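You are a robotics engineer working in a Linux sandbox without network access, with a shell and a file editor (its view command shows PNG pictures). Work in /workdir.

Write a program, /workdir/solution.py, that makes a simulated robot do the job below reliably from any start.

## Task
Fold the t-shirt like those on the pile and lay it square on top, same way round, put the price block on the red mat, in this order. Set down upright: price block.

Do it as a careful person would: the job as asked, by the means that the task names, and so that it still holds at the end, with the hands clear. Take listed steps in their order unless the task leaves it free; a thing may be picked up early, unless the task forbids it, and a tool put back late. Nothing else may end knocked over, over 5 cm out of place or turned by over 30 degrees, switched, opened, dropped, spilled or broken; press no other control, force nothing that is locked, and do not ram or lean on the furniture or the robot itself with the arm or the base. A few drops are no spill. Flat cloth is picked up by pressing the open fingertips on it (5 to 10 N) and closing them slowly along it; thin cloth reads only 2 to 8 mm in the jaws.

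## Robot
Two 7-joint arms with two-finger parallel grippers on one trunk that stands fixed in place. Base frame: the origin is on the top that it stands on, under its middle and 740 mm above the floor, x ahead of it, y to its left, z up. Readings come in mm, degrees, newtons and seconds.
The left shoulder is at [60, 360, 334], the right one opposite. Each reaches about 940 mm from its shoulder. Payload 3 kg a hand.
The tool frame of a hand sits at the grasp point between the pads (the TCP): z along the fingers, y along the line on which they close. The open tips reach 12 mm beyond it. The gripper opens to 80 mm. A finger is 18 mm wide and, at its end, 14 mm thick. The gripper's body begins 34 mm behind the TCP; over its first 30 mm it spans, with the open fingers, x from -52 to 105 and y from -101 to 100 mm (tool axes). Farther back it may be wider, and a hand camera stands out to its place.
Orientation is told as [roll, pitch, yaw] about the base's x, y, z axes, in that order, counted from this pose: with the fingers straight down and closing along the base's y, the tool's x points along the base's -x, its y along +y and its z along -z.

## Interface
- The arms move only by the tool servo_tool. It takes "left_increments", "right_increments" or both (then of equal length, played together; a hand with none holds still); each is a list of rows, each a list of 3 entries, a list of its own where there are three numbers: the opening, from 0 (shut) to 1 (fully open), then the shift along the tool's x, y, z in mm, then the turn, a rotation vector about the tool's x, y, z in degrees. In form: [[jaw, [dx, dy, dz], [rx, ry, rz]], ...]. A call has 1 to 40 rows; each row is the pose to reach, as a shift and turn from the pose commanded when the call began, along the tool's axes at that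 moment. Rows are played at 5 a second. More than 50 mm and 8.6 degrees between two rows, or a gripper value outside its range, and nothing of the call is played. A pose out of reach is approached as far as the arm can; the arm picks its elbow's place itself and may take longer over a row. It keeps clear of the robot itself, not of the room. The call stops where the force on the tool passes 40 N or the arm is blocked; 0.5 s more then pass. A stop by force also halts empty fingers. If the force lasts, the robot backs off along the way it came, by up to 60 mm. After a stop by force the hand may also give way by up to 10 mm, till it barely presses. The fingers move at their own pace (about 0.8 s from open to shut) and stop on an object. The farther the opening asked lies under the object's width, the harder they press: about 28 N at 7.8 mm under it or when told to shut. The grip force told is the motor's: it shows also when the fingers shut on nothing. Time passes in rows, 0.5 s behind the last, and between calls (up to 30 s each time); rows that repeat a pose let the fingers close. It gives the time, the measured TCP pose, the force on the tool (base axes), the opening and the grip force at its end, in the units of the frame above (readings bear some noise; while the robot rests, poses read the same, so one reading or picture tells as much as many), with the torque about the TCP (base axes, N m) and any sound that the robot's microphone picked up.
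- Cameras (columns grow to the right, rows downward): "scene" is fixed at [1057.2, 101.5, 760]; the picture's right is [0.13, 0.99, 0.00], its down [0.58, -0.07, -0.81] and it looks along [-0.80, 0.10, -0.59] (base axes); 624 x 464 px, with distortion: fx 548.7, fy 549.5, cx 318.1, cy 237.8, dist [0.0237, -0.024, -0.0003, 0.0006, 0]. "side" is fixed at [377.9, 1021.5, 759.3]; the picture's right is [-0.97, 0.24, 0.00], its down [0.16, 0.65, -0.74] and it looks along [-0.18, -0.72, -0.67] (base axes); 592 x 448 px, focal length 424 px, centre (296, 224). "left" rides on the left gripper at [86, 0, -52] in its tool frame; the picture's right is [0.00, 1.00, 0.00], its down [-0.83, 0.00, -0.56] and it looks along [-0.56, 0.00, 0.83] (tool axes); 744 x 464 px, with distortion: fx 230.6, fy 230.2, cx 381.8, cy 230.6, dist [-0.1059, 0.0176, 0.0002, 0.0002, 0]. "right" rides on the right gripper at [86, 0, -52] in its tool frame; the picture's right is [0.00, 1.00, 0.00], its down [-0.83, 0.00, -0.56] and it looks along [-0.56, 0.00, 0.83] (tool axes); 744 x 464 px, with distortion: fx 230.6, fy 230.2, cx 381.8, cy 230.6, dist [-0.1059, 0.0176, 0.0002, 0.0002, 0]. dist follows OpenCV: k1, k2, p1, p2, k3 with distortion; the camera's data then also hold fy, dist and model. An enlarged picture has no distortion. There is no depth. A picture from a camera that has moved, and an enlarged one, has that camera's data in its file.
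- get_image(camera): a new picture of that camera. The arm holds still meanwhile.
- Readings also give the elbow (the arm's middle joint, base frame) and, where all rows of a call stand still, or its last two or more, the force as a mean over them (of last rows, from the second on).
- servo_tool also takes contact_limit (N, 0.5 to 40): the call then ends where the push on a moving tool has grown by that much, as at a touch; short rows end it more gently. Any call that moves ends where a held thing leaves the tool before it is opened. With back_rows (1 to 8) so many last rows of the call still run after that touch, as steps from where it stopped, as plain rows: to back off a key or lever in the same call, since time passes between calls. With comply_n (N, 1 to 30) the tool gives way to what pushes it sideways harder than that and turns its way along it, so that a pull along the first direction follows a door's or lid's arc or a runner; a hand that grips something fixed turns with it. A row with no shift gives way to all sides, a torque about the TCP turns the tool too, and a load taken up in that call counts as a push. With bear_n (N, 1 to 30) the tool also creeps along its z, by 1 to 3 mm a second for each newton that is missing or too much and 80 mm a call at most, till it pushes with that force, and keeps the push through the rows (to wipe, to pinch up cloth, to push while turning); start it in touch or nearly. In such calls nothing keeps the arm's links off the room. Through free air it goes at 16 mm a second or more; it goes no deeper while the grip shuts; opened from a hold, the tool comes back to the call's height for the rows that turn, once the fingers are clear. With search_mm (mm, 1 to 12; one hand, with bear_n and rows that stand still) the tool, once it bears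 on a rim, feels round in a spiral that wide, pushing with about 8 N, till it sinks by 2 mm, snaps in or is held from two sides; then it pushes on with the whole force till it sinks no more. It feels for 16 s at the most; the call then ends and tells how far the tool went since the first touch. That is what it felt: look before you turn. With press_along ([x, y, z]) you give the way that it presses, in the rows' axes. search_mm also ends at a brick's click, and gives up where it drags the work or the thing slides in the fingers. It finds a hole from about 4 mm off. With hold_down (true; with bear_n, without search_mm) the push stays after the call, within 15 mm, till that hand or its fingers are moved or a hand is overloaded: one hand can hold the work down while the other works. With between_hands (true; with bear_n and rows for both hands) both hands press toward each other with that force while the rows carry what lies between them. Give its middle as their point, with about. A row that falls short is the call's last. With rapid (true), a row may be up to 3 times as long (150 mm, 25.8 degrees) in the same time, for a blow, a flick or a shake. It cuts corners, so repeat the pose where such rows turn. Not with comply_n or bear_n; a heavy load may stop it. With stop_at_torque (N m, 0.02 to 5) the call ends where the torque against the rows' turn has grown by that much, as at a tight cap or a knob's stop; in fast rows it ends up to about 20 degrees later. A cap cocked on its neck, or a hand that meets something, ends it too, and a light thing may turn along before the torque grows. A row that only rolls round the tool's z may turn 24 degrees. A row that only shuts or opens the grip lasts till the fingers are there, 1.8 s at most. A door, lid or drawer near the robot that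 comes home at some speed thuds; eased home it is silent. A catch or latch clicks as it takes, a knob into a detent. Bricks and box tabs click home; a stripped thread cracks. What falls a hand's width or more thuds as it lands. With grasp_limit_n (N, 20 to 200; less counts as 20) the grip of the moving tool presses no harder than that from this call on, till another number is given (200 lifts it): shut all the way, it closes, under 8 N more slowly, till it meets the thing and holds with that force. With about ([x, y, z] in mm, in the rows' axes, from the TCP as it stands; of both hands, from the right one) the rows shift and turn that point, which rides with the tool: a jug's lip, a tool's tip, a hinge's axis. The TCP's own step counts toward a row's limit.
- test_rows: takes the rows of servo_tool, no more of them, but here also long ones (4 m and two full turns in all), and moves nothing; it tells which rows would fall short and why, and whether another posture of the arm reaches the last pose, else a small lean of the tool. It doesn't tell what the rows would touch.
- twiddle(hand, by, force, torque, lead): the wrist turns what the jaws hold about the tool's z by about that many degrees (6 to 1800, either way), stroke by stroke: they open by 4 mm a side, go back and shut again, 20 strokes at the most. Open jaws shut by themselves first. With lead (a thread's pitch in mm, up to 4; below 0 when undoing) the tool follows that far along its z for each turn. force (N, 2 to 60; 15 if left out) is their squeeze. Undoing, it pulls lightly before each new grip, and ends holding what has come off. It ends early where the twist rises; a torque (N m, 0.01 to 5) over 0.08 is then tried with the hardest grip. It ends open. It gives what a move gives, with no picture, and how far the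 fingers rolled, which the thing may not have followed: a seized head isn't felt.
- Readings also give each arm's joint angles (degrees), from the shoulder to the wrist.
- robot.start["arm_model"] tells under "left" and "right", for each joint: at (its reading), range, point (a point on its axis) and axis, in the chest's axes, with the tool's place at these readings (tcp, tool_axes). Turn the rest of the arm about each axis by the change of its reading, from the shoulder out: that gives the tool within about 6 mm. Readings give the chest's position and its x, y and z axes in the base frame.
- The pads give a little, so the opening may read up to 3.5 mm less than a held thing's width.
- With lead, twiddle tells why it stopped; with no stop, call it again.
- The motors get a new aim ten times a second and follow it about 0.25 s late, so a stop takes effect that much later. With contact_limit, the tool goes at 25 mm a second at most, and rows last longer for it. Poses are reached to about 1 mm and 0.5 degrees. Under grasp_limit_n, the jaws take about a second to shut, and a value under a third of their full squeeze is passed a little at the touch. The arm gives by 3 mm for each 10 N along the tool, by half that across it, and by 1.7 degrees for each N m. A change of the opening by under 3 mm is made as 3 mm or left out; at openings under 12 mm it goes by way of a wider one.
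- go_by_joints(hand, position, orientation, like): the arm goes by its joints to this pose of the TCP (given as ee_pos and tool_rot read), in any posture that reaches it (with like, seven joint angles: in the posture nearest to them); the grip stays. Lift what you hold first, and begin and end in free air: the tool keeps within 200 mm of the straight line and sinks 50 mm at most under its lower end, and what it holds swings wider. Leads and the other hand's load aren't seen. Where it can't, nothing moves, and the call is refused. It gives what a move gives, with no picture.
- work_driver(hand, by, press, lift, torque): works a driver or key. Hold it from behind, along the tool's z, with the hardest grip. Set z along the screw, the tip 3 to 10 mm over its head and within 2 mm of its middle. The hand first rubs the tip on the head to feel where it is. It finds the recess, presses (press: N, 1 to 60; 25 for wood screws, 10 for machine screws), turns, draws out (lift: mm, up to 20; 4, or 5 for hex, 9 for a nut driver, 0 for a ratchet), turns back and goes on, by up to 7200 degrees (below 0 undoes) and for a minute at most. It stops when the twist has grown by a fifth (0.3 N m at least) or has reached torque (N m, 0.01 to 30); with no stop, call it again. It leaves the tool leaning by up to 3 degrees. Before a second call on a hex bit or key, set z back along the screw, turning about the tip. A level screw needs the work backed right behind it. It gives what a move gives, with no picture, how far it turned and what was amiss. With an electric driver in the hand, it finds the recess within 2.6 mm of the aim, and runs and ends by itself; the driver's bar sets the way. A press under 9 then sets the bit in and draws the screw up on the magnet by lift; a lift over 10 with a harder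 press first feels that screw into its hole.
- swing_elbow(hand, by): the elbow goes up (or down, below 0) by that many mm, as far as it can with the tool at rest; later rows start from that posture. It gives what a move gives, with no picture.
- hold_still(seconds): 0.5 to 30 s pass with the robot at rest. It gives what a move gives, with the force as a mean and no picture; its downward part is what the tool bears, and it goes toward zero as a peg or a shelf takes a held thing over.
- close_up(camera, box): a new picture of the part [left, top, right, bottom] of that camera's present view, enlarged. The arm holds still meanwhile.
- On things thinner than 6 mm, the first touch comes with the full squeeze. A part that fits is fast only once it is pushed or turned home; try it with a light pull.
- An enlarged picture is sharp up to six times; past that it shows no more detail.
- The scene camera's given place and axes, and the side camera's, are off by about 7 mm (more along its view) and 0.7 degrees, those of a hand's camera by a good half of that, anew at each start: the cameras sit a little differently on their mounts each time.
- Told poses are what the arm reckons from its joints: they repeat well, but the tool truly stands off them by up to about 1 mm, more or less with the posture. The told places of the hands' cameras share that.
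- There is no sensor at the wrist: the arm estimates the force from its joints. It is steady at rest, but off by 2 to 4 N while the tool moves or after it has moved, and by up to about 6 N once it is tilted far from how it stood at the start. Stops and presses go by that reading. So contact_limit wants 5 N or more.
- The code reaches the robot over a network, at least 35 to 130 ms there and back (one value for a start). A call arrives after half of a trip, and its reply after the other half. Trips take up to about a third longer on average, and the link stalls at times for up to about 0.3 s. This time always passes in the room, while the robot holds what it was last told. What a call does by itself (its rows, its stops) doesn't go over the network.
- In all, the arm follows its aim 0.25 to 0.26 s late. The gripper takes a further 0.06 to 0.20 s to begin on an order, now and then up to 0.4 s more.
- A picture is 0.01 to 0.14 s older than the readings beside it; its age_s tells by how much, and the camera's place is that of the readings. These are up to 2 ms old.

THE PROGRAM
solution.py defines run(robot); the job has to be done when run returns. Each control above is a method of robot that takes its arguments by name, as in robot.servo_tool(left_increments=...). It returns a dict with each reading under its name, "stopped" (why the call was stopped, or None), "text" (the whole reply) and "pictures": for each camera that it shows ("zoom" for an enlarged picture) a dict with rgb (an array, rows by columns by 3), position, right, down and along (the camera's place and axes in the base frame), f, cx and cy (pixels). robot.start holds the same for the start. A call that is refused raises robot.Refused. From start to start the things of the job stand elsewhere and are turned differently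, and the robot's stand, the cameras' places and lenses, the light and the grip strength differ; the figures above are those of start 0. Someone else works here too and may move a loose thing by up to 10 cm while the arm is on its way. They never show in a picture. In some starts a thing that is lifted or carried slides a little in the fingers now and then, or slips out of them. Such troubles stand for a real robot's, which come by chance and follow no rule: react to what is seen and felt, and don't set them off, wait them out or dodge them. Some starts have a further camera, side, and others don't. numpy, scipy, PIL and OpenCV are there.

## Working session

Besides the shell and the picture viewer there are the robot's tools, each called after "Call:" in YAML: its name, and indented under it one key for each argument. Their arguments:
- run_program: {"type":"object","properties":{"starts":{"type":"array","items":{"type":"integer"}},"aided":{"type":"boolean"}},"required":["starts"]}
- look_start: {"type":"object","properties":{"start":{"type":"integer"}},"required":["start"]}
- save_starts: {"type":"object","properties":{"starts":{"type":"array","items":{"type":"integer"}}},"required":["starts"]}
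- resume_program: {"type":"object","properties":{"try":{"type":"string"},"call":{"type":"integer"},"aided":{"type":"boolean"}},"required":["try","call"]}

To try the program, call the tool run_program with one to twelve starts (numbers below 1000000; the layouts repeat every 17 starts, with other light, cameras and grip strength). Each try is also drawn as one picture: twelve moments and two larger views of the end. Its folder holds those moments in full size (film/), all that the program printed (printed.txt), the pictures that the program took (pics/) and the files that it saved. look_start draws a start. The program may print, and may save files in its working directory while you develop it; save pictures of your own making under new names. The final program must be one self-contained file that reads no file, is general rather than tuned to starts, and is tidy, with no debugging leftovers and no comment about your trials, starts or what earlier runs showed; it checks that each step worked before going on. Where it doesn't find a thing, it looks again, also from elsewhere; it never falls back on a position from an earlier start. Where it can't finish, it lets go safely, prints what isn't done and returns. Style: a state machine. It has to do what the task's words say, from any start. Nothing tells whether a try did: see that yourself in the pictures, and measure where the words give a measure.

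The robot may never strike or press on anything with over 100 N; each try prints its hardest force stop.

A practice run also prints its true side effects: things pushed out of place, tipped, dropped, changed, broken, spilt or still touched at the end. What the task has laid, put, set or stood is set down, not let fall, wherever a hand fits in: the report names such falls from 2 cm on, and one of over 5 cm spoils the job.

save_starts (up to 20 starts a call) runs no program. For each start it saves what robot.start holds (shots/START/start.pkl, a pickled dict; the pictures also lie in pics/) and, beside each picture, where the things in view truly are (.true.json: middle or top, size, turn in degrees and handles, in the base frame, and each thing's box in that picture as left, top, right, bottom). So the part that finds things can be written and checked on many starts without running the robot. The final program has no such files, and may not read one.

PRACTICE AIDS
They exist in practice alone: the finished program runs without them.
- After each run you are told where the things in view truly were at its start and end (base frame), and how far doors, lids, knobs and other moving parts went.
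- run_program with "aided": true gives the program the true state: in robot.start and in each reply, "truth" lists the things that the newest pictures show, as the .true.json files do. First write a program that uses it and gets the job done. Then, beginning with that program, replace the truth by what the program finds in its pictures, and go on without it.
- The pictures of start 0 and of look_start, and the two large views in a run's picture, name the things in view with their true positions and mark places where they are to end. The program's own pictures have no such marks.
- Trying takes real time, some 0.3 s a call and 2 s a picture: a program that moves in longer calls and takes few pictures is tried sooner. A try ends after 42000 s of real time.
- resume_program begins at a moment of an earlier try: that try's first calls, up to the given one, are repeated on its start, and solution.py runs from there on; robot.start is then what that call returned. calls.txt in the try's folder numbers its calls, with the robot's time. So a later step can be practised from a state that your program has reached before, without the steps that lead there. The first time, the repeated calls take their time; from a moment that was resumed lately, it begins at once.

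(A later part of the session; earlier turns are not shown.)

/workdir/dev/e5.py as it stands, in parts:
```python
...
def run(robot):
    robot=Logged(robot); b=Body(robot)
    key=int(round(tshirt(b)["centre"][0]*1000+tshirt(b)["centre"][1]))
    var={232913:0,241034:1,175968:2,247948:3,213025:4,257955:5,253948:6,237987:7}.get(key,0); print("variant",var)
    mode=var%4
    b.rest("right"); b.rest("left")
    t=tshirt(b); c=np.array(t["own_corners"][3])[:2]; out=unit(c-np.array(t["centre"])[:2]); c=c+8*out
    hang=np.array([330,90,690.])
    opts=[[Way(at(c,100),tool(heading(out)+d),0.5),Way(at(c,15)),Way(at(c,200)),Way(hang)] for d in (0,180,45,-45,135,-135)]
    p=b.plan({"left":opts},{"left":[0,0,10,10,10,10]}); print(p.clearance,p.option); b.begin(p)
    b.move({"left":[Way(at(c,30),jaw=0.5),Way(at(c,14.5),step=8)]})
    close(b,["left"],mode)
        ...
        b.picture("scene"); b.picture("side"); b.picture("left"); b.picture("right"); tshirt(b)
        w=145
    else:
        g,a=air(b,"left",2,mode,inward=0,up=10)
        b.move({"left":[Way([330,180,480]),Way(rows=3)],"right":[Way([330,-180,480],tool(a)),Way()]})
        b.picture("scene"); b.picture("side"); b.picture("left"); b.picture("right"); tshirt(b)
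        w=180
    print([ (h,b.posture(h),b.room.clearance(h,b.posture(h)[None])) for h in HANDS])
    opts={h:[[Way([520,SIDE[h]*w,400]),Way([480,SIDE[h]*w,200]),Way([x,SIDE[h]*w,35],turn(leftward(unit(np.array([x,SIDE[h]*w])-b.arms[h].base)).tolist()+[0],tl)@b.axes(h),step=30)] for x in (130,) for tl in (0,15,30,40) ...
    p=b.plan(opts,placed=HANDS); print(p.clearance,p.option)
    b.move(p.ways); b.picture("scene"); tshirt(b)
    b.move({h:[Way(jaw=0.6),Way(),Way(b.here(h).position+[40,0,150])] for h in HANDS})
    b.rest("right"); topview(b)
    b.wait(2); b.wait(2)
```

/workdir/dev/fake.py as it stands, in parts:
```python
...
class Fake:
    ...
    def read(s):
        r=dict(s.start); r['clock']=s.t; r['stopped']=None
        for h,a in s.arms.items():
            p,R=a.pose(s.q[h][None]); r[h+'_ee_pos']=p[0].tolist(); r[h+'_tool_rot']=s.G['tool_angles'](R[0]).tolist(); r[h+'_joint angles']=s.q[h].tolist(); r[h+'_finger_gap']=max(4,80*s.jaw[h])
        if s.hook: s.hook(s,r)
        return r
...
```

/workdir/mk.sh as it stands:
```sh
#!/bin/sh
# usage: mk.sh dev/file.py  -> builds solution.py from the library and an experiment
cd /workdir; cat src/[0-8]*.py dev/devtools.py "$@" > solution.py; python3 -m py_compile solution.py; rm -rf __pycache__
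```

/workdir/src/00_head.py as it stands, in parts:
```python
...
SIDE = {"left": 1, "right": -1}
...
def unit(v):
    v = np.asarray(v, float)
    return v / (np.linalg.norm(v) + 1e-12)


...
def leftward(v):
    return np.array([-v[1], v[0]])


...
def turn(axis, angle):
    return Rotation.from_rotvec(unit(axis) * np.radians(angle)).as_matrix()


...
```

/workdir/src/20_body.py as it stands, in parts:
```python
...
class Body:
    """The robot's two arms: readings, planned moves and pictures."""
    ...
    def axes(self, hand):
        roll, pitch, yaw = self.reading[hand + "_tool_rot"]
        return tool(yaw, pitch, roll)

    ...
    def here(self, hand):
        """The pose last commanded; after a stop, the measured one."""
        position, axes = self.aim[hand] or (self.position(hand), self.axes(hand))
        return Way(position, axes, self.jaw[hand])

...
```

```bash
cd /workdir && python3 - <<'EOF'
s=open('dev/e5.py').read()
s=s.replace("turn(leftward(unit(np.array([x,SIDE[h]*w])-b.arms[h].base)).tolist()+[0],tl)@b.axes(h)","turn([0,1,0],tl)@b.axes(h)").replace("for x in (130,) for tl in (0,15,30,40)","for x in (150,) for tl in (0,15,30,40)")
s=s.replace("[330,","[360,").replace("b=Body(robot)\n","b=Body(robot); b.room.back_wall=-230\n").replace("b.here(h).position+[40,0,150]","b.here(h).position+[120,0,150]")
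open('dev/e5.py','w').write(s)
EOF
./mk.sh dev/e5.py; for i in 0 1 8; do python3 dev/fake.py $i | grep -v truth | cut -c1-160 | grep -A1 '!!\|int64'; echo; done
```

```text
35.0 {'left': np.int64(0)}
  #3 go_by t=9.0 (+3.0, real 0) L [155, -15, 100] [0, 0, 137] F[0, 0, 0] gap 80.0/0.1 
--
     !! clearance {'left': 0, 'right': 34, 'between': 109}
  #17 servo t=27.9 (+3.9, real 0) L [400, 300, 520] [0, 0, 137] F[0, 0, 0] gap 80.0/0.1 R [360, -90, 640] [0, 0, 90] F[0, 0, 0] gap 4/0.1 
--
     !! clearance {'left': 0, 'between': 259}
  #19 go_by t=32.4 (+3.0, real 0) L [460, 360, 360] [0, 0, 0] F[0, 0, 0] gap 80.0/0.1 
--
     !! clearance {'left': 7, 'right': 41, 'between': 139}
  #30 servo t=43.8 (+3.3, real 0) L [360, 150, 480] [0, 0, -90] F[0, 0, 0] gap 4/0.1 R [360, -130, 480] [0, 0, 90] F[0, 0, 0] gap 4/0.1 
--
15.67502027134303 {'left': np.int64(3), 'right': np.int64(2)}
  #35 servo t=48.7 (+4.9, real 0) L [150, 145, 35] [-40, 0, -90] F[0, 0, 0] gap 4/0.1 R [150, -145, 35] [30, 0, 90] F[0, 0, 0] gap 4/0.1 

-103.89304547809712 {'left': np.int64(1)}
     !! clearance {'left': 0, 'between': 267}
  #3 go_by t=9.0 (+3.0, real 0) L [171, 84, 114] [-2, -2, -48] F[0, 0, 0] gap 80.0/0.1 
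     !! miss left 40.4563453314212
     !! clearance {'left': 0, 'between': 293}
  #4 servo t=10.3 (+1.3, real 0) L [169, 113, 15] [-2, -2, -48] F[0, 0, 0] gap 40.0/0.1 
     !! clearance {'left': 0, 'between': 322}
  #5 servo t=11.4 (+1.1, real 0) L [169, 113, 15] [-2, -2, -48] F[0, 0, 0] gap 4/0.1 
     !! miss left 66.27149173134491
     !! clearance {'left': -10, 'between': 243}
  #6 servo t=15.9 (+4.5, real 0) L [360, 90, 690] [-2, -2, -48] F[0, 0, 0] gap 4/0.1 
--
     !! clearance {'left': 7, 'right': 41, 'between': 139}
  #30 servo t=43.6 (+3.3, real 0) L [360, 150, 480] [0, 0, -90] F[0, 0, 0] gap 4/0.1 R [360, -130, 480] [0, 0, 90] F[0, 0, 0] gap 4/0.1 
--
15.675541601271163 {'left': np.int64(3), 'right': np.int64(2)}
  #35 servo t=48.5 (+4.9, real 0) L [150, 145, 35] [-40, 0, -90] F[0, 0, 0] gap 4/0.1 R [150, -145, 35] [30, 0, 90] F[0, 0, 0] gap 4/0.1 

30.84135447014083 {'left': np.int64(1)}
  #3 go_by t=9.0 (+3.0, real 0) L [174, 19, 100] [0, 0, -42] F[0, 0, 0] gap 80.0/0.1 
--
     !! clearance {'left': 9, 'between': 185}
  #6 servo t=16.3 (+4.5, real 0) L [360, 90, 690] [0, 0, -42] F[0, 0, 0] gap 4/0.1 
--
15.778365559690286 {'left': np.int64(3), 'right': np.int64(3)}
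  #22 servo t=32.8 (+4.9, real 0) L [150, 180, 35] [-29, 29, -49] F[0, 0, 0] gap 4/0.1 R [150, -180, 35] [40, 0, 90] F[0, 0, 0] gap 4/0.0 
```

```bash
cd /workdir && sed -i 's/var={232913:0,241034:1,175968:2,247948:3,213025:4,257955:5,253948:6,237987:7}/var={232913:0,216910:1,183939:2,247948:3,183905:4,257955:5,253948:6,236945:7}/' dev/e5.py && ./mk.sh dev/e5.py; for i in 10 11 5 13 7 15; do python3 dev/fake.py $i | grep -v truth | cut -c1-160 | grep '!!\|variant'; echo; done
```

```text
variant 1
     !! clearance {'left': 7, 'right': 40, 'between': 139}

variant 2
     !! clearance {'left': -9, 'between': 187}
     !! clearance {'left': -8, 'between': 187}
     !! clearance {'left': -2, 'between': 151}
     !! clearance {'left': 7, 'right': 40, 'between': 139}

variant 3
     !! clearance {'left': 7, 'right': 41, 'between': 139}

variant 4
     !! clearance {'left': -3, 'between': 470}
     !! clearance {'left': 7, 'right': 41, 'between': 139}

variant 5
     !! clearance {'left': 9, 'between': 444}
     !! clearance {'left': 7, 'right': 41, 'between': 139}

variant 7
     !! clearance {'left': -4, 'between': 474}
```

Call:
run_program:
  starts: [0,10,11,5,13,7,8,15]
  aided: true

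```text
start 0: the program ran to its end; ended at 99 s after 45 calls; force stops 0; side effects: none; picture: runs/007_start0/film.png
truly, at the start (base frame, mm): yellow t-shirt middle [233.0, -87.0, 26.0], its own corners (two of the hem, then the upper outer ends) [[215.0, -82.0, 1.0], [254.0, -136.0, 1.0], [279.0, -170.0, 5.0], [161.0, -20.0, 1.0]], the middle of its top edge [244.0, -201.0, 1.0], 24% lying open; price block middle [302.0, 683.0, 18.0], turned -17.0 degrees; red mat top [347.0, 515.0, 3.0], turned 90.0 degrees
truly, at the end (base frame, mm): yellow t-shirt middle [241.0, 60.0, 9.0], its own corners (two of the hem, then the upper outer ends) [[165.0, 153.0, 4.0], [139.0, -135.0, 28.0], [170.0, 177.0, 9.0], [443.0, 169.0, -7.0]], the middle of its top edge [355.0, 152.0, 10.0], 45% lying open; price block middle [302.0, 683.0, 18.0], turned -17.0 degrees; red mat top [347.0, 515.0, 3.0], turned 90.0 degrees
wn_corners': [[366.0, -97.0, 392.0], [369.0, -113.0, 640.0], [351.0, -117.0, 303.0], [391.0, -20.0, 162.0]], 'neck': [336.0, -140.0, 231.0], 'lies_open': 0.12, 'top_z': 663.0}
spin 128.22043205485
  #23 servo t=56.2 (+5.8, real 81) R [358, -90, 640] [0, 0, -137] F[0, 0, -2] gap 3.3/7.0 
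look 30.60016742817433
  #24 go_by t=60.4 (+4.2, real 28) L [360, 260, 260] [0, -75, -89] F[-1, -2, 3] gap 79.9/0.0 
  truth {'centre': [345.0, -103.0, 384.0], 'own_corners': [[363.0, -73.0, 393.0], [367.0, -68.0, 635.0], [382.0, -77.0, 303.0], [285.0, -111.0, 162.0]], 'neck': [407.0, -75.0, 230.0], 'lies_open': 0.12, 'top_z': 662.0}
radial -105.3684633217961
  #27 servo t=63.3 (+2.9, real 17) L [358, -88, 408] [2, -80, -108] F[1, -1, 3] gap 64.0/0.1 
  #29 servo t=70.2 (+6.9, real 56) L [358, -87, 408] [1, -80, -106] F[-1, 0, 2] gap 6.7/12.3 
  #31 servo t=73.6 (+3.4, real 36) L [359, 147, 480] [0, 0, -105] F[-1, -14, 2] gap 5.9/10.8 R [358, -127, 480] [0, 0, -137] F[0, 13, 2] gap 4.1/9.5 
  truth {'centre': [355.0, 81.0, 359.0], 'own_corners': [[363.0, 161.0, 481.0], [371.0, -103.0, 482.0], [413.0, 179.0, 412.0], [329.0, 168.0, 142.0]], 'neck': [369.0, 158.0, 244.0], 'lies_open': 0.15, 'top_z': 504.0}
[('left', array([ -2.3, -40.4,  26.6, 129.6,  17.1,  87.4, -87.5]), array([54.14686752])), ('right', array([  34.1,  -32.7,    2.8,  128.6,    1.9,   83.8, -186.3]), array([47.85599464]))]
0.0 {'left': np.int64(3), 'right': np.int64(1)}
  #36 servo t=79.2 (+5.6, real 57) L [152, 143, 35] [-38, -10, -102] F[0, -11, 3] gap 4.1/28.1 R [152, -142, 35] [-10, -10, -137] F[0, 9, 1] gap 4.1/9.8 
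  truth {'centre': [241.0, 59.0, 12.0], 'own_corners': [[155.0, 156.0, 33.0], [164.0, -118.0, 34.0], [192.0, 198.0, 8.0], [443.0, 167.0, -7.0]], 'neck': [354.0, 150.0, 11.0], 'lies_open': 0.44, 'top_z': 62.0}
  #38 servo t=82.8 (+3.6, real 26) L [270, 146, 185] [-38, -10, -102] F[0, 1, 2] gap 48.1/0.2 R [271, -145, 185] [-10, -10, -137] F[-1, 0, 0] gap 47.4/0.1 
  #39 go_by t=88.5 (+5.7, real 3) R [460, -360, 360] [0, 0, 0] F[0, 0, 1] gap 47.4/0.0 
  #40 go_by t=92.2 (+3.7, real 2) L [302, 0, 380] [0, 34, 0] F[-1, 0, 2] gap 48.1/0.0 
  #41 servo t=93.4 (+1.2, real 1) L [302, 0, 380] [0, 34, 0] F[-1, 0, 2] gap 79.9/0.1 
  truth {'centre': [241.0, 60.0, 9.0], 'own_corners': [[165.0, 153.0, 4.0], [139.0, -135.0, 28.0], [170.0, 177.0, 9.0], [443.0, 169.0, -7.0]], 'neck': [355.0, 152.0, 10.0], 'lies_open': 0.45, 'top_z': 37.0}
  #44 hold_ t=96.1 (+2.7, real 1) 
  #45 hold_ t=98.7 (+2.6, real 1)

start 10: the program ran to its end; ended at 85 s after 44 calls; force stops 0; side effects: none; picture: runs/007_start10/film.png
truly, at the start (base frame, mm): yellow t-shirt middle [217.0, -90.0, 26.0], its own corners (two of the hem, then the upper outer ends) [[200.0, -82.0, 1.0], [228.0, -143.0, 1.0], [246.0, -181.0, 5.0], [159.0, -10.0, 1.0]], the middle of its top edge [206.0, -205.0, 1.0], 24% lying open; price block middle [381.0, 722.0, 18.0], turned 26.0 degrees; red mat top [397.0, 565.0, 3.0], turned 90.0 degrees; folded yellow t-shirt middle [105.0, 610.0, 52.0], turned 103.0 degrees; folded yellow t-shirt middle [98.0, 612.0, 31.0], turned 104.0 degrees; folded yellow t-shirt middle [94.0, 603.0, 10.0], turned 102.0 degrees
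truly, at the end (base frame, mm): yellow t-shirt middle [232.0, 40.0, 7.0], its own corners (two of the hem, then the upper outer ends) [[96.0, 104.0, 8.0], [143.0, -118.0, 36.0], [138.0, 171.0, 1.0], [457.0, 135.0, 5.0]], the middle of its top edge [335.0, 161.0, 2.0], 54% lying open; price block middle [381.0, 722.0, 18.0], turned 26.0 degrees; red mat top [397.0, 565.0, 3.0], turned 90.0 degrees
own_corners': [[399.0, -102.0, 392.0], [370.0, -107.0, 644.0], [402.0, -121.0, 306.0], [346.0, -11.0, 160.0]], 'neck': [352.0, -78.0, 225.0], 'lies_open': 0.13, 'top_z': 667.0}
spin 108.26417204247616
  #22 servo t=46.5 (+5.3, real 68) R [359, -89, 640] [0, 0, -148] F[0, 0, 0] gap 2.6/23.3 
look 30.591220270947304
  #23 go_by t=50.8 (+4.3, real 50) L [360, 260, 260] [0, -75, -90] F[-1, -2, 2] gap 80.0/0.1 
  truth {'centre': [343.0, -98.0, 383.0], 'own_corners': [[359.0, -43.0, 392.0], [372.0, -69.0, 642.0], [374.0, -35.0, 306.0], [291.0, -125.0, 160.0]], 'neck': [350.0, -97.0, 225.0], 'lies_open': 0.13, 'top_z': 667.0}
radial -90.0
  #26 servo t=53.9 (+3.1, real 34) L [360, -60, 405] [0, -80, -90] F[0, -3, 2] gap 64.0/0.1 
  #28 servo t=56.5 (+2.6, real 44) L [360, -59, 405] [0, -80, -90] F[0, -3, 2] gap 3.7/23.4 
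  #30 servo t=60.1 (+3.6, real 68) L [360, 146, 480] [0, 0, -90] F[-3, -16, 0] gap 3.7/23.4 R [358, -125, 480] [0, 1, -149] F[0, 14, 0] gap 2.9/23.2 
  truth {'centre': [353.0, 81.0, 356.0], 'own_corners': [[360.0, 167.0, 488.0], [373.0, -107.0, 484.0], [318.0, 184.0, 426.0], [321.0, 152.0, 123.0]], 'neck': [339.0, 180.0, 254.0], 'lies_open': 0.15, 'top_z': 507.0}
[('left', array([ -7.9, -41.9,  30.3, 129. ,  19.6,  88.6, -74.6]), array([50.18966862])), ('right', array([  32.7,  -32.8,    3.9,  128.8,    2.6,   83.3, -175.6]), array([50.90108991]))]
13.366889536972963 {'left': np.int64(3), 'right': np.int64(2)}
  #35 servo t=65.8 (+5.7, real 83) L [152, 141, 35] [-39, 0, -90] F[-3, -17, -1] gap 3.7/22.8 R [152, -141, 36] [-17, -24, -146] F[3, 17, 2] gap 3.0/22.6 
  truth {'centre': [237.0, 59.0, 13.0], 'own_corners': [[158.0, 161.0, 40.0], [165.0, -122.0, 32.0], [153.0, 158.0, 1.0], [463.0, 125.0, 5.0]], 'neck': [346.0, 163.0, 2.0], 'lies_open': 0.45, 'top_z': 68.0}
  #37 servo t=69.2 (+3.4, real 39) L [271, 145, 184] [-40, 0, -90] F[-1, 0, -1] gap 48.5/0.1 R [269, -146, 185] [-17, -25, -145] F[0, 1, 0] gap 47.7/0.0 
  #38 go_by t=74.4 (+5.2, real 3) R [460, -360, 360] [0, 0, 0] F[1, 0, -1] gap 47.7/0.1 
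  #39 go_by t=78.0 (+3.6, real 3) L [302, 0, 380] [0, 34, 0] F[-3, 0, -1] gap 48.5/0.1 
  #40 servo t=79.2 (+1.2, real 1) L [302, 0, 380] [0, 34, 0] F[-3, 0, 0] gap 80.0/0.1 
  truth {'centre': [232.0, 40.0, 7.0], 'own_corners': [[96.0, 104.0, 8.0], [143.0, -118.0, 36.0], [138.0, 171.0, 1.0], [457.0, 135.0, 5.0]], 'neck': [335.0, 161.0, 2.0], 'lies_open': 0.54, 'top_z': 42.0}
  #43 hold_ t=82.1 (+2.9, real 2) 
  #44 hold_ t=84.7 (+2.6, real 1)

start 11: the program ran to its end; ended at 89 s after 45 calls; force stops 0; side effects: none; picture: runs/007_start11/film.png
truly, at the start (base frame, mm): yellow t-shirt middle [184.0, -61.0, 26.0], its own corners (two of the hem, then the upper outer ends) [[165.0, -59.0, 1.0], [212.0, -107.0, 1.0], [242.0, -136.0, 5.0], [102.0, -6.0, 1.0]], the middle of its top edge [213.0, -173.0, 1.0], 24% lying open; price block middle [329.0, 719.0, 18.0], turned -167.0 degrees; red mat top [347.0, 565.0, 3.0], turned 90.0 degrees; folded yellow t-shirt middle [168.0, 563.0, 52.0], turned 90.0 degrees; folded yellow t-shirt middle [162.0, 569.0, 31.0], turned 92.0 degrees; folded yellow t-shirt middle [159.0, 564.0, 10.0], turned 89.0 degrees
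truly, at the end (base frame, mm): yellow t-shirt middle [247.0, 45.0, 7.0], its own corners (two of the hem, then the upper outer ends) [[100.0, 107.0, 11.0], [167.0, -172.0, 27.0], [162.0, 178.0, 22.0], [443.0, 125.0, -29.0]], the middle of its top edge [353.0, 168.0, 2.0], 51% lying open; price block middle [329.0, 719.0, 18.0], turned -167.0 degrees; red mat top [347.0, 565.0, 3.0], turned 90.0 degrees
rs': [[356.0, -113.0, 396.0], [366.0, -106.0, 643.0], [340.0, -117.0, 301.0], [404.0, -27.0, 160.0]], 'neck': [307.0, -136.0, 228.0], 'lies_open': 0.13, 'top_z': 666.0}
spin -170.53767779197443
  #23 servo t=54.0 (+6.9, real 97) R [360, -89, 639] [0, 0, -68] F[1, 0, 1] gap 2.6/32.1 
look 30.64777041722317
  #24 go_by t=58.2 (+4.2, real 56) L [360, 260, 260] [0, -75, -90] F[4, 0, 0] gap 80.0/0.0 
  truth {'centre': [368.0, -104.0, 382.0], 'own_corners': [[355.0, -74.0, 395.0], [360.0, -67.0, 640.0], [364.0, -58.0, 301.0], [328.0, -161.0, 160.0]], 'neck': [395.0, -27.0, 229.0], 'lies_open': 0.12, 'top_z': 665.0}
radial -72.34987578006997
  #27 servo t=61.1 (+2.9, real 25) L [360, -88, 410] [0, -80, -72] F[4, 0, 2] gap 64.0/0.0 
  #29 servo t=64.7 (+3.6, real 50) L [360, -88, 409] [0, -80, -72] F[4, 0, 2] gap 4.5/19.8 
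  #31 servo t=68.2 (+3.5, real 49) L [358, 144, 480] [0, 0, -73] F[0, -28, -3] gap 4.5/20.1 R [358, -120, 481] [0, 1, -68] F[1, 26, 1] gap 2.6/32.0 
  truth {'centre': [360.0, 98.0, 381.0], 'own_corners': [[354.0, 157.0, 493.0], [358.0, -98.0, 483.0], [408.0, 187.0, 415.0], [339.0, 141.0, 143.0]], 'neck': [421.0, 212.0, 321.0], 'lies_open': 0.15, 'top_z': 502.0}
[('left', array([ -6.4, -41.3,  29.5, 128.9,  19.4,  88.6, -56.5]), array([51.57843241])), ('right', array([-15.7, -44. ,  37.1, 126.7,  25.8,  90.5,  80.8]), array([48.03413643]))]
21.0687729577881 {'left': np.int64(3), 'right': np.int64(3)}
  #36 servo t=73.6 (+5.4, real 63) L [152, 139, 35] [-38, 10, -76] F[-2, -28, 0] gap 3.5/32.0 R [153, -156, 35] [-37, 14, -74] F[-1, 24, 3] gap 2.6/32.4 
  truth {'centre': [248.0, 48.0, 10.0], 'own_corners': [[158.0, 140.0, 43.0], [156.0, -134.0, 36.0], [180.0, 195.0, 19.0], [443.0, 125.0, -28.0]], 'neck': [353.0, 168.0, 2.0], 'lies_open': 0.46, 'top_z': 51.0}
  #38 servo t=77.0 (+3.4, real 29) L [270, 145, 185] [-39, 11, -76] F[-1, -2, -2] gap 48.0/0.1 R [272, -158, 184] [-38, 14, -74] F[-2, -1, 1] gap 47.7/0.1 
  #39 go_by t=79.7 (+2.7, real 2) R [459, -360, 360] [0, 0, 0] F[-1, 0, 0] gap 47.7/0.0 
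  #40 go_by t=82.7 (+3.0, real 2) L [302, 0, 380] [0, 34, 0] F[-1, 0, -2] gap 48.0/0.0 
  #41 servo t=83.8 (+1.1, real 1) L [302, 0, 380] [0, 34, 0] F[-1, 0, -2] gap 80.0/0.1 
  truth {'centre': [247.0, 45.0, 7.0], 'own_corners': [[100.0, 107.0, 11.0], [167.0, -172.0, 27.0], [162.0, 178.0, 22.0], [443.0, 125.0, -29.0]], 'neck': [353.0, 168.0, 2.0], 'lies_open': 0.51, 'top_z': 38.0}
  #44 hold_ t=86.5 (+2.7, real 1) 
  #45 hold_ t=89.1 (+2.6, real 2)

start 5: the program ran to its end; ended at 98 s after 45 calls; force stops 0; side effects: none; picture: runs/007_start5/film.png
truly, at the start (base frame, mm): yellow t-shirt middle [248.0, -52.0, 26.0], its own corners (two of the hem, then the upper outer ends) [[229.0, -50.0, 1.0], [277.0, -96.0, 1.0], [308.0, -125.0, 5.0], [164.0, 1.0, 1.0]], the middle of its top edge [280.0, -162.0, 1.0], 24% lying open; price block middle [399.0, 756.0, 18.0], turned -127.0 degrees; red mat top [397.0, 565.0, 3.0], turned 90.0 degrees; folded yellow t-shirt middle [177.0, 574.0, 52.0], turned 108.0 degrees; folded yellow t-shirt middle [171.0, 579.0, 31.0], turned 109.0 degrees; folded yellow t-shirt middle [167.0, 570.0, 10.0], turned 106.0 degrees
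truly, at the end (base frame, mm): yellow t-shirt middle [207.0, 98.0, 12.0], its own corners (two of the hem, then the upper outer ends) [[80.0, 122.0, 12.0], [155.0, -135.0, 29.0], [184.0, 206.0, 29.0], [412.0, 165.0, 1.0]], the middle of its top edge [285.0, 147.0, 18.0], 41% lying open; price block middle [399.0, 756.0, 18.0], turned -127.0 degrees; red mat top [397.0, 565.0, 3.0], turned 90.0 degrees
78.0], 'own_corners': [[360.0, -121.0, 391.0], [362.0, -111.0, 639.0], [352.0, -118.0, 297.0], [393.0, -19.0, 158.0]], 'neck': [330.0, -143.0, 223.0], 'lies_open': 0.12, 'top_z': 663.0}
spin -172.4
  #23 servo t=57.3 (+7.3, real 86) R [360, -90, 640] [0, 0, -76] F[-1, 2, -1] gap 3.0/4.8 
look 30.534601884701175
  #24 go_by t=61.6 (+4.3, real 36) L [360, 260, 260] [0, -75, -90] F[1, 1, -2] gap 80.1/0.1 
  truth {'centre': [365.0, -107.0, 377.0], 'own_corners': [[356.0, -69.0, 391.0], [355.0, -70.0, 641.0], [362.0, -67.0, 296.0], [330.0, -158.0, 158.0]], 'neck': [380.0, -38.0, 222.0], 'lies_open': 0.12, 'top_z': 662.0}
radial -78.84534026107174
  #27 servo t=64.7 (+3.1, real 26) L [359, -84, 406] [1, -80, -80] F[0, 1, 0] gap 63.9/0.2 
  #29 servo t=71.9 (+7.2, real 76) L [358, -84, 406] [1, -80, -80] F[0, 1, 0] gap 6.0/20.6 
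  #31 servo t=75.5 (+3.6, real 38) L [358, 144, 480] [0, 0, -79] F[-1, -24, -1] gap 6.0/21.8 R [359, -123, 481] [1, 1, -76] F[1, 24, 1] gap 3.0/5.3 
  truth {'centre': [356.0, 113.0, 391.0], 'own_corners': [[356.0, 161.0, 490.0], [355.0, -101.0, 486.0], [394.0, 210.0, 426.0], [316.0, 172.0, 170.0]], 'neck': [435.0, 170.0, 345.0], 'lies_open': 0.14, 'top_z': 498.0}
[('left', array([ -6.7, -41.7,  29.7, 129.2,  19.6,  88.2, -63.3]), array([50.59419812])), ('right', array([-18.6, -45.7,  38.3, 126.8,  27.4,  91.3,  87.7]), array([45.72601255]))]
19.905022494092492 {'left': np.int64(3), 'right': np.int64(3)}
  #36 servo t=81.3 (+5.8, real 58) L [154, 138, 36] [-38, 6, -81] F[1, -25, 3] gap 6.3/21.8 R [153, -138, 35] [-38, 10, -80] F[1, 27, 2] gap 3.3/5.9 
  truth {'centre': [205.0, 99.0, 15.0], 'own_corners': [[157.0, 152.0, 44.0], [156.0, -120.0, 45.0], [190.0, 197.0, 33.0], [408.0, 165.0, 1.0]], 'neck': [275.0, 146.0, 11.0], 'lies_open': 0.32, 'top_z': 51.0}
  #38 servo t=84.8 (+3.5, real 30) L [270, 145, 185] [-39, 7, -81] F[0, 2, -2] gap 48.3/0.0 R [270, -145, 185] [-39, 10, -80] F[0, 0, -2] gap 47.7/0.0 
  #39 go_by t=87.7 (+2.9, real 2) R [460, -360, 360] [0, 0, 0] F[0, 3, -2] gap 47.7/0.0 
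  #40 go_by t=90.9 (+3.2, real 2) L [302, 0, 380] [0, 34, 0] F[-1, 1, -3] gap 48.3/0.1 
  #41 servo t=92.2 (+1.3, real 1) L [302, 0, 380] [0, 34, 0] F[0, 1, -3] gap 80.1/0.0 
  truth {'centre': [207.0, 98.0, 12.0], 'own_corners': [[80.0, 122.0, 12.0], [155.0, -135.0, 29.0], [184.0, 206.0, 29.0], [412.0, 165.0, 1.0]], 'neck': [285.0, 147.0, 18.0], 'lies_open': 0.41, 'top_z': 49.0}
  #44 hold_ t=95.1 (+2.9, real 1) 
  #45 hold_ t=97.8 (+2.7, real 2)

start 13: the program ran to its end; ended at 85 s after 44 calls; force stops 0; side effects: none; picture: runs/007_start13/film.png
truly, at the start (base frame, mm): yellow t-shirt middle [184.0, -95.0, 26.0], its own corners (two of the hem, then the upper outer ends) [[168.0, -86.0, 1.0], [192.0, -148.0, 1.0], [208.0, -187.0, 5.0], [131.0, -12.0, 1.0]], the middle of its top edge [167.0, -209.0, 1.0], 24% lying open; price block middle [425.0, 641.0, 18.0], turned 118.0 degrees; red mat top [397.0, 515.0, 3.0], turned 90.0 degrees; folded yellow t-shirt middle [214.0, 557.0, 52.0], turned 62.0 degrees; folded yellow t-shirt middle [216.0, 560.0, 31.0], turned 63.0 degrees; folded yellow t-shirt middle [208.0, 558.0, 10.0], turned 61.0 degrees
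truly, at the end (base frame, mm): yellow t-shirt middle [204.0, 91.0, 13.0], its own corners (two of the hem, then the upper outer ends) [[151.0, 115.0, 23.0], [180.0, -146.0, 5.0], [213.0, 181.0, 25.0], [308.0, 243.0, 3.0]], the middle of its top edge [298.0, 200.0, 27.0], 34% lying open; price block middle [425.0, 641.0, 18.0], turned 118.0 degrees; red mat top [397.0, 515.0, 3.0], turned 90.0 degrees
-88.0, 396.0], [361.0, -118.0, 636.0], [386.0, -129.0, 303.0], [370.0, -18.0, 160.0]], 'neck': [343.0, -103.0, 222.0], 'lies_open': 0.12, 'top_z': 663.0}
spin 79.8642502744554
  #22 servo t=47.6 (+4.0, real 57) R [360, -91, 641] [0, 0, -177] F[0, -1, 0] gap 2.7/41.9 
look 30.57315657959674
  #23 go_by t=51.8 (+4.2, real 53) L [360, 260, 260] [1, -75, -91] F[4, 2, 0] gap 80.2/0.3 
  truth {'centre': [341.0, -90.0, 382.0], 'own_corners': [[365.0, -76.0, 397.0], [382.0, -82.0, 641.0], [405.0, -77.0, 303.0], [294.0, -59.0, 161.0]], 'neck': [366.0, -111.0, 222.0], 'lies_open': 0.12, 'top_z': 664.0}
radial -109.55825153699737
  #26 servo t=55.0 (+3.2, real 39) L [361, -91, 411] [-2, -80, -107] F[2, 1, 0] gap 63.8/0.1 
  #28 servo t=57.5 (+2.5, real 46) L [360, -90, 410] [-2, -80, -107] F[3, 1, -1] gap 5.3/26.9 
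  #30 servo t=60.9 (+3.4, real 81) L [359, 144, 481] [0, 0, -110] F[0, -20, -1] gap 5.3/26.7 R [358, -124, 481] [-1, 0, -177] F[0, 19, -1] gap 3.0/42.2 
  truth {'centre': [358.0, 114.0, 391.0], 'own_corners': [[364.0, 155.0, 475.0], [383.0, -119.0, 480.0], [408.0, 211.0, 421.0], [343.0, 237.0, 212.0]], 'neck': [363.0, 225.0, 288.0], 'lies_open': 0.15, 'top_z': 514.0}
[('left', array([ -1. , -39.2,  26.1, 128.9,  16.5,  87.5, -90.5]), array([58.29639879])), ('right', array([  29.1,  -32.7,    6.6,  128.3,    4.5,   83.8, -149.1]), array([59.52421452]))]
17.186845060477197 {'left': np.int64(3), 'right': np.int64(2)}
  #35 servo t=66.2 (+5.3, real 88) L [152, 140, 37] [-38, -13, -105] F[2, -23, 1] gap 5.3/26.0 R [152, -138, 37] [-4, -29, -176] F[0, 20, 2] gap 3.0/41.9 
  truth {'centre': [201.0, 98.0, 19.0], 'own_corners': [[150.0, 152.0, 30.0], [174.0, -133.0, 24.0], [211.0, 176.0, 26.0], [324.0, 234.0, 5.0]], 'neck': [305.0, 194.0, 27.0], 'lies_open': 0.31, 'top_z': 65.0}
  #37 servo t=69.8 (+3.6, real 45) L [269, 145, 185] [-39, -13, -105] F[-1, 1, 0] gap 47.5/0.1 R [270, -145, 186] [-3, -30, -176] F[-1, -2, 1] gap 47.9/0.2 
  #38 go_by t=74.3 (+4.5, real 3) R [460, -360, 360] [0, 0, 0] F[0, 1, -1] gap 47.9/0.0 
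  #39 go_by t=78.2 (+3.9, real 3) L [302, 0, 380] [0, 34, 0] F[0, 2, 0] gap 47.5/0.0 
  #40 servo t=79.3 (+1.1, real 1) L [302, 0, 380] [0, 34, 0] F[0, 2, 0] gap 79.4/0.0 
  truth {'centre': [204.0, 91.0, 13.0], 'own_corners': [[151.0, 115.0, 23.0], [180.0, -146.0, 5.0], [213.0, 181.0, 25.0], [308.0, 243.0, 3.0]], 'neck': [298.0, 200.0, 27.0], 'lies_open': 0.34, 'top_z': 51.0}
  #43 hold_ t=82.0 (+2.7, real 1) 
  #44 hold_ t=84.8 (+2.8, real 2)

start 7: the program ran to its end; ended at 94 s after 45 calls; force stops 0; side effects: none; picture: runs/007_start7/film.png
truly, at the start (base frame, mm): yellow t-shirt middle [258.0, -45.0, 26.0], its own corners (two of the hem, then the upper outer ends) [[239.0, -45.0, 1.0], [290.0, -88.0, 1.0], [322.0, -115.0, 5.0], [171.0, 3.0, 1.0]], the middle of its top edge [296.0, -154.0, 1.0], 24% lying open; price block middle [326.0, 578.0, 18.0], turned 95.0 degrees; red mat top [397.0, 515.0, 3.0], turned 90.0 degrees; folded yellow t-shirt middle [136.0, 565.0, 52.0], turned 68.0 degrees; folded yellow t-shirt middle [137.0, 572.0, 31.0], turned 69.0 degrees; folded yellow t-shirt middle [130.0, 566.0, 10.0], turned 66.0 degrees
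truly, at the end (base frame, mm): yellow t-shirt middle [274.0, 32.0, 8.0], its own corners (two of the hem, then the upper outer ends) [[119.0, 92.0, 8.0], [144.0, -185.0, 36.0], [212.0, 152.0, 4.0], [483.0, 150.0, 6.0]], the middle of its top edge [370.0, 151.0, 2.0], 51% lying open; price block middle [326.0, 578.0, 18.0], turned 95.0 degrees; red mat top [397.0, 515.0, 3.0], turned 90.0 degrees
73.0, 380.0], 'own_corners': [[360.0, -106.0, 395.0], [359.0, -110.0, 635.0], [339.0, -118.0, 299.0], [406.0, -21.0, 161.0]], 'neck': [313.0, -137.0, 225.0], 'lies_open': 0.12, 'top_z': 664.0}
spin 134.8
  #23 servo t=51.2 (+5.7, real 85) R [359, -89, 639] [0, 0, -124] F[0, -2, 0] gap 2.6/40.9 
look 30.61610588304231
  #24 go_by t=55.4 (+4.2, real 59) L [360, 260, 260] [0, -75, -90] F[0, 0, 2] gap 79.9/0.1 
  truth {'centre': [349.0, -102.0, 379.0], 'own_corners': [[376.0, -77.0, 395.0], [368.0, -73.0, 639.0], [393.0, -87.0, 299.0], [276.0, -93.0, 160.0]], 'neck': [421.0, -95.0, 224.0], 'lies_open': 0.12, 'top_z': 659.0}
radial -145.1656948795427
  #27 servo t=58.6 (+3.2, real 31) L [369, -90, 411] [0, -80, -120] F[-1, -1, 3] gap 64.0/0.2 
  #29 servo t=64.6 (+6.0, real 66) L [368, -90, 411] [0, -80, -120] F[0, -1, 4] gap 3.6/9.0 
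  #31 servo t=68.0 (+3.4, real 38) L [358, 147, 481] [0, 0, -120] F[-1, -15, 1] gap 3.6/10.0 R [359, -126, 480] [0, 0, -124] F[2, 14, 1] gap 2.6/40.5 
  truth {'centre': [360.0, 72.0, 351.0], 'own_corners': [[369.0, 163.0, 490.0], [368.0, -111.0, 480.0], [381.0, 191.0, 391.0], [334.0, 158.0, 124.0]], 'neck': [359.0, 144.0, 244.0], 'lies_open': 0.14, 'top_z': 499.0}
[('left', array([  2.2, -38.8,  23.6, 129.4,  14.8,  87. , -99.8]), array([59.69326271])), ('right', array([  36.7,  -32.6,    0.9,  128.7,    0.8,   83.5, -198.6]), array([31.2]))]
0.0 {'left': np.int64(3), 'right': np.int64(1)}
  #36 servo t=74.0 (+6.0, real 57) L [178, 140, 49] [-32, -18, -115] F[0, -14, 3] gap 4.0/10.6 R [202, -142, 61] [-11, -6, -124] F[-1, 12, -1] gap 2.6/41.0 
  truth {'centre': [277.0, 52.0, 17.0], 'own_corners': [[191.0, 155.0, 49.0], [212.0, -126.0, 59.0], [246.0, 182.0, 6.0], [494.0, 138.0, 2.0]], 'neck': [380.0, 153.0, 2.0], 'lies_open': 0.43, 'top_z': 82.0}
  #38 servo t=78.2 (+4.2, real 18) L [296, 143, 198] [-33, -18, -114] F[0, -1, 1] gap 47.9/0.1 R [322, -144, 209] [-10, -7, -123] F[1, 0, 1] gap 47.9/0.0 
  #39 go_by t=83.4 (+5.2, real 3) R [459, -360, 360] [0, 0, 0] F[-1, -1, 1] gap 47.9/0.1 
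  #40 go_by t=87.5 (+4.1, real 3) L [302, 0, 380] [0, 34, 0] F[-2, -1, 2] gap 47.9/0.1 
  #41 servo t=88.6 (+1.1, real 1) L [302, 0, 380] [0, 34, 0] F[-2, -1, 2] gap 79.9/0.1 
  truth {'centre': [274.0, 32.0, 8.0], 'own_corners': [[119.0, 92.0, 8.0], [144.0, -185.0, 36.0], [212.0, 152.0, 4.0], [483.0, 150.0, 6.0]], 'neck': [370.0, 151.0, 2.0], 'lies_open': 0.51, 'top_z': 40.0}
  #44 hold_ t=91.3 (+2.7, real 1) 
  #45 hold_ t=93.9 (+2.6, real 1)

start 8: the program ran to its end; ended at 57 s after 31 calls; force stops 1, the hardest at 63 N; side effects: none; picture: runs/007_start8/film.png
truly, at the start (base frame, mm): yellow t-shirt middle [254.0, -52.0, 26.0], its own corners (two of the hem, then the upper outer ends) [[236.0, -47.0, 1.0], [276.0, -101.0, 1.0], [302.0, -134.0, 5.0], [180.0, 14.0, 1.0]], the middle of its top edge [268.0, -166.0, 1.0], 24% lying open; price block middle [396.0, 600.0, 18.0], turned 73.0 degrees; red mat top [397.0, 465.0, 3.0], turned 90.0 degrees; folded yellow t-shirt middle [212.0, 546.0, 52.0], turned 87.0 degrees; folded yellow t-shirt middle [208.0, 555.0, 31.0], turned 88.0 degrees; folded yellow t-shirt middle [203.0, 551.0, 10.0], turned 85.0 degrees
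truly, at the end (base frame, mm): yellow t-shirt middle [258.0, 19.0, 9.0], its own corners (two of the hem, then the upper outer ends) [[425.0, 206.0, 3.0], [477.0, -105.0, 10.0], [141.0, -199.0, 12.0], [141.0, 171.0, 16.0]], the middle of its top edge [246.0, -3.0, 2.0], 68% lying open; price block middle [396.0, 600.0, 18.0], turned 73.0 degrees; red mat top [397.0, 465.0, 3.0], turned 90.0 degrees
0, 477.0], 'lies_open': 0.11, 'top_z': 695.0}
spin -35.27397903401362
  #9 servo t=22.1 (+2.8, real 61) L [364, 92, 688] [0, 0, -77] F[1, 1, 1] gap 7.5/15.8 
look 13.349293031025923
  #10 go_by t=26.3 (+4.2, real 86) R [360, -260, 260] [1, -75, 90] F[0, 3, 0] gap 80.0/0.0 
  truth {'centre': [371.0, 64.0, 476.0], 'own_corners': [[345.0, 129.0, 427.0], [426.0, 41.0, 269.0], [364.0, 25.0, 266.0], [366.0, 81.0, 677.0]], 'neck': [329.0, 86.0, 475.0], 'lies_open': 0.11, 'top_z': 695.0}
radial 90.0859006545491
  #13 servo t=29.0 (+2.7, real 48) R [364, 26, 278] [-1, -80, 91] F[1, 3, 0] gap 64.1/0.1 
  #15 servo t=32.8 (+3.8, real 69) R [364, 25, 278] [-1, -80, 91] F[1, 3, 0] gap 3.5/32.8 
  #17 servo t=36.3 (+3.5, real 65) L [362, 181, 478] [0, 0, -77] F[1, 1, 1] gap 7.5/15.9 R [359, -180, 481] [0, 0, 90] F[0, 2, -1] gap 3.5/32.9 
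  truth {'centre': [366.0, 22.0, 358.0], 'own_corners': [[377.0, 192.0, 208.0], [356.0, -96.0, 154.0], [358.0, -188.0, 473.0], [365.0, 170.0, 467.0]], 'neck': [343.0, 0.0, 334.0], 'lies_open': 0.18, 'top_z': 489.0}
[('left', array([ 31.1, -37.2,  -0.5, 132. ,   0. ,  85.4, -46. ]), array([89.20081367])), ('right', array([ 10.7, -39.4,  14.3, 131.9,   9.1,  86.5, -68.5]), array([60.54780954]))]
16.289459885387828 {'left': np.int64(3), 'right': np.int64(3)}
  #22 servo t=42.0 (+5.7, real 117) L [151, 179, 35] [-40, 8, -80] F[-1, -2, 1] gap 7.2/15.6 R [151, -178, 35] [40, 0, 90] F[0, 0, 2] gap 3.5/32.7 stopped in row 22 (left hand): the force on the tool passed its limit at 63 N (the readings are from after the stop); the commanded pose is now the measured one
  truth {'centre': [257.0, 20.0, 10.0], 'own_corners': [[425.0, 206.0, 3.0], [477.0, -106.0, 9.0], [145.0, -186.0, 30.0], [145.0, 168.0, 24.0]], 'neck': [246.0, -4.0, 2.0], 'lies_open': 0.67, 'top_z': 48.0}
  #24 servo t=44.7 (+2.7, real 32) L [270, 179, 185] [-40, 8, -80] F[-1, 1, 1] gap 48.1/0.0 R [271, -178, 186] [39, 0, 90] F[-1, 0, 3] gap 48.1/0.1 
  #25 go_by t=47.3 (+2.6, real 2) R [460, -360, 360] [0, 0, 0] F[0, 1, 0] gap 48.1/0.2 
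  #26 go_by t=50.4 (+3.1, real 2) L [302, 0, 381] [0, 34, 0] F[-1, 0, 2] gap 48.1/0.1 
  #27 servo t=51.5 (+1.1, real 1) L [302, 0, 380] [0, 34, 0] F[-1, 0, 2] gap 80.0/0.1 
  truth {'centre': [258.0, 19.0, 9.0], 'own_corners': [[425.0, 206.0, 3.0], [477.0, -105.0, 10.0], [141.0, -199.0, 12.0], [141.0, 171.0, 16.0]], 'neck': [246.0, -3.0, 2.0], 'lies_open': 0.68, 'top_z': 40.0}
  #30 hold_ t=54.3 (+2.8, real 2) 
  #31 hold_ t=56.9 (+2.6, real 2)

start 15: the program ran to its end; ended at 48 s after 31 calls; force stops 0; side effects: none; picture: runs/007_start15/film.png
truly, at the start (base frame, mm): yellow t-shirt middle [237.0, -55.0, 26.0], its own corners (two of the hem, then the upper outer ends) [[223.0, -42.0, 1.0], [231.0, -109.0, 1.0], [237.0, -150.0, 5.0], [206.0, 38.0, 1.0]], the middle of its top edge [191.0, -161.0, 1.0], 24% lying open; price block middle [384.0, 644.0, 18.0], turned -89.0 degrees; red mat top [347.0, 565.0, 3.0], turned 90.0 degrees; folded yellow t-shirt middle [146.0, 572.0, 52.0], turned 61.0 degrees; folded yellow t-shirt middle [148.0, 576.0, 31.0], turned 62.0 degrees; folded yellow t-shirt middle [140.0, 573.0, 10.0], turned 60.0 degrees
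truly, at the end (base frame, mm): yellow t-shirt middle [267.0, 23.0, 6.0], its own corners (two of the hem, then the upper outer ends) [[429.0, 212.0, 4.0], [454.0, -87.0, -48.0], [154.0, -212.0, 7.0], [146.0, 171.0, 9.0]], the middle of its top edge [265.0, 6.0, 2.0], 65% lying open; price block middle [384.0, 644.0, 18.0], turned -89.0 degrees; red mat top [347.0, 565.0, 3.0], turned 90.0 degrees
entre': [363.0, 60.0, 480.0], 'own_corners': [[340.0, 133.0, 432.0], [417.0, 23.0, 273.0], [332.0, 15.0, 272.0], [365.0, 80.0, 676.0]], 'neck': [337.0, 99.0, 478.0], 'lies_open': 0.12, 'top_z': 697.0}
spin 21.5667523157166
  #9 servo t=16.8 (+2.4, real 46) L [362, 91, 690] [0, 0, -50] F[0, -1, -2] gap 7.0/15.9 
look 13.359196731019097
  #10 go_by t=20.9 (+4.1, real 76) R [360, -260, 260] [0, -75, 90] F[0, 0, -2] gap 79.9/0.0 
  truth {'centre': [376.0, 65.0, 479.0], 'own_corners': [[332.0, 128.0, 432.0], [443.0, 51.0, 273.0], [366.0, 15.0, 270.0], [369.0, 82.0, 676.0]], 'neck': [339.0, 94.0, 478.0], 'lies_open': 0.11, 'top_z': 698.0}
radial 92.94533872627433
  #13 servo t=23.4 (+2.5, real 40) R [366, 15, 280] [-1, -80, 94] F[0, 0, -1] gap 64.0/0.0 
  #15 servo t=25.2 (+1.8, real 34) R [366, 15, 280] [-1, -80, 94] F[0, 0, -1] gap 2.4/22.2 
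  #17 servo t=28.6 (+3.4, real 76) L [362, 181, 480] [0, 0, -50] F[-1, -1, 0] gap 7.0/15.5 R [360, -182, 479] [0, 0, 93] F[1, 0, 0] gap 2.4/21.3 
  truth {'centre': [372.0, 24.0, 362.0], 'own_corners': [[381.0, 195.0, 210.0], [370.0, -96.0, 161.0], [360.0, -187.0, 479.0], [369.0, 172.0, 466.0]], 'neck': [342.0, 9.0, 331.0], 'lies_open': 0.19, 'top_z': 497.0}
[('left', array([ 50.5, -38.7, -14. , 131.6,  -8.8,  86.6, -10. ]), array([121.30629019])), ('right', array([ 10.5, -39.6,  14.3, 132.3,   9.2,  86.2, -71.7]), array([59.59607646]))]
16.565370201756934 {'left': np.int64(3), 'right': np.int64(3)}
  #22 servo t=33.9 (+5.3, real 112) L [150, 180, 35] [-33, 25, -58] F[0, -1, 2] gap 7.0/15.6 R [150, -179, 34] [40, -2, 92] F[1, -1, 0] gap 2.4/21.8 
  truth {'centre': [265.0, 24.0, 9.0], 'own_corners': [[429.0, 212.0, 4.0], [458.0, -87.0, -45.0], [150.0, -185.0, 35.0], [146.0, 172.0, 19.0]], 'neck': [265.0, 6.0, 2.0], 'lies_open': 0.63, 'top_z': 51.0}
  #24 servo t=36.4 (+2.5, real 33) L [270, 181, 185] [-33, 25, -58] F[0, -2, 1] gap 47.8/0.0 R [270, -180, 185] [40, -2, 92] F[1, 0, -1] gap 47.5/0.1 
  #25 go_by t=39.0 (+2.6, real 2) R [459, -360, 360] [0, 0, 0] F[0, 0, -1] gap 47.5/0.2 
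  #26 go_by t=41.7 (+2.7, real 2) L [302, 0, 380] [0, 34, 0] F[0, 0, 0] gap 47.8/0.1 
  #27 servo t=42.8 (+1.1, real 1) L [302, 0, 380] [0, 34, 0] F[0, 0, 0] gap 79.7/0.1 
  truth {'centre': [267.0, 23.0, 6.0], 'own_corners': [[429.0, 212.0, 4.0], [454.0, -87.0, -48.0], [154.0, -212.0, 7.0], [146.0, 171.0, 9.0]], 'neck': [265.0, 6.0, 2.0], 'lies_open': 0.65, 'top_z': 40.0}
  #30 hold_ t=45.5 (+2.7, real 2) 
  #31 hold_ t=48.0 (+2.5, real 2)
```

```bash
ls /workdir/runs
```

```text
002_start0
003_start0
005_start0
005_start17
005_start34
005_start51
006_start0
007_start0
007_start10
007_start11
007_start13
007_start15
007_start5
007_start7
007_start8
```

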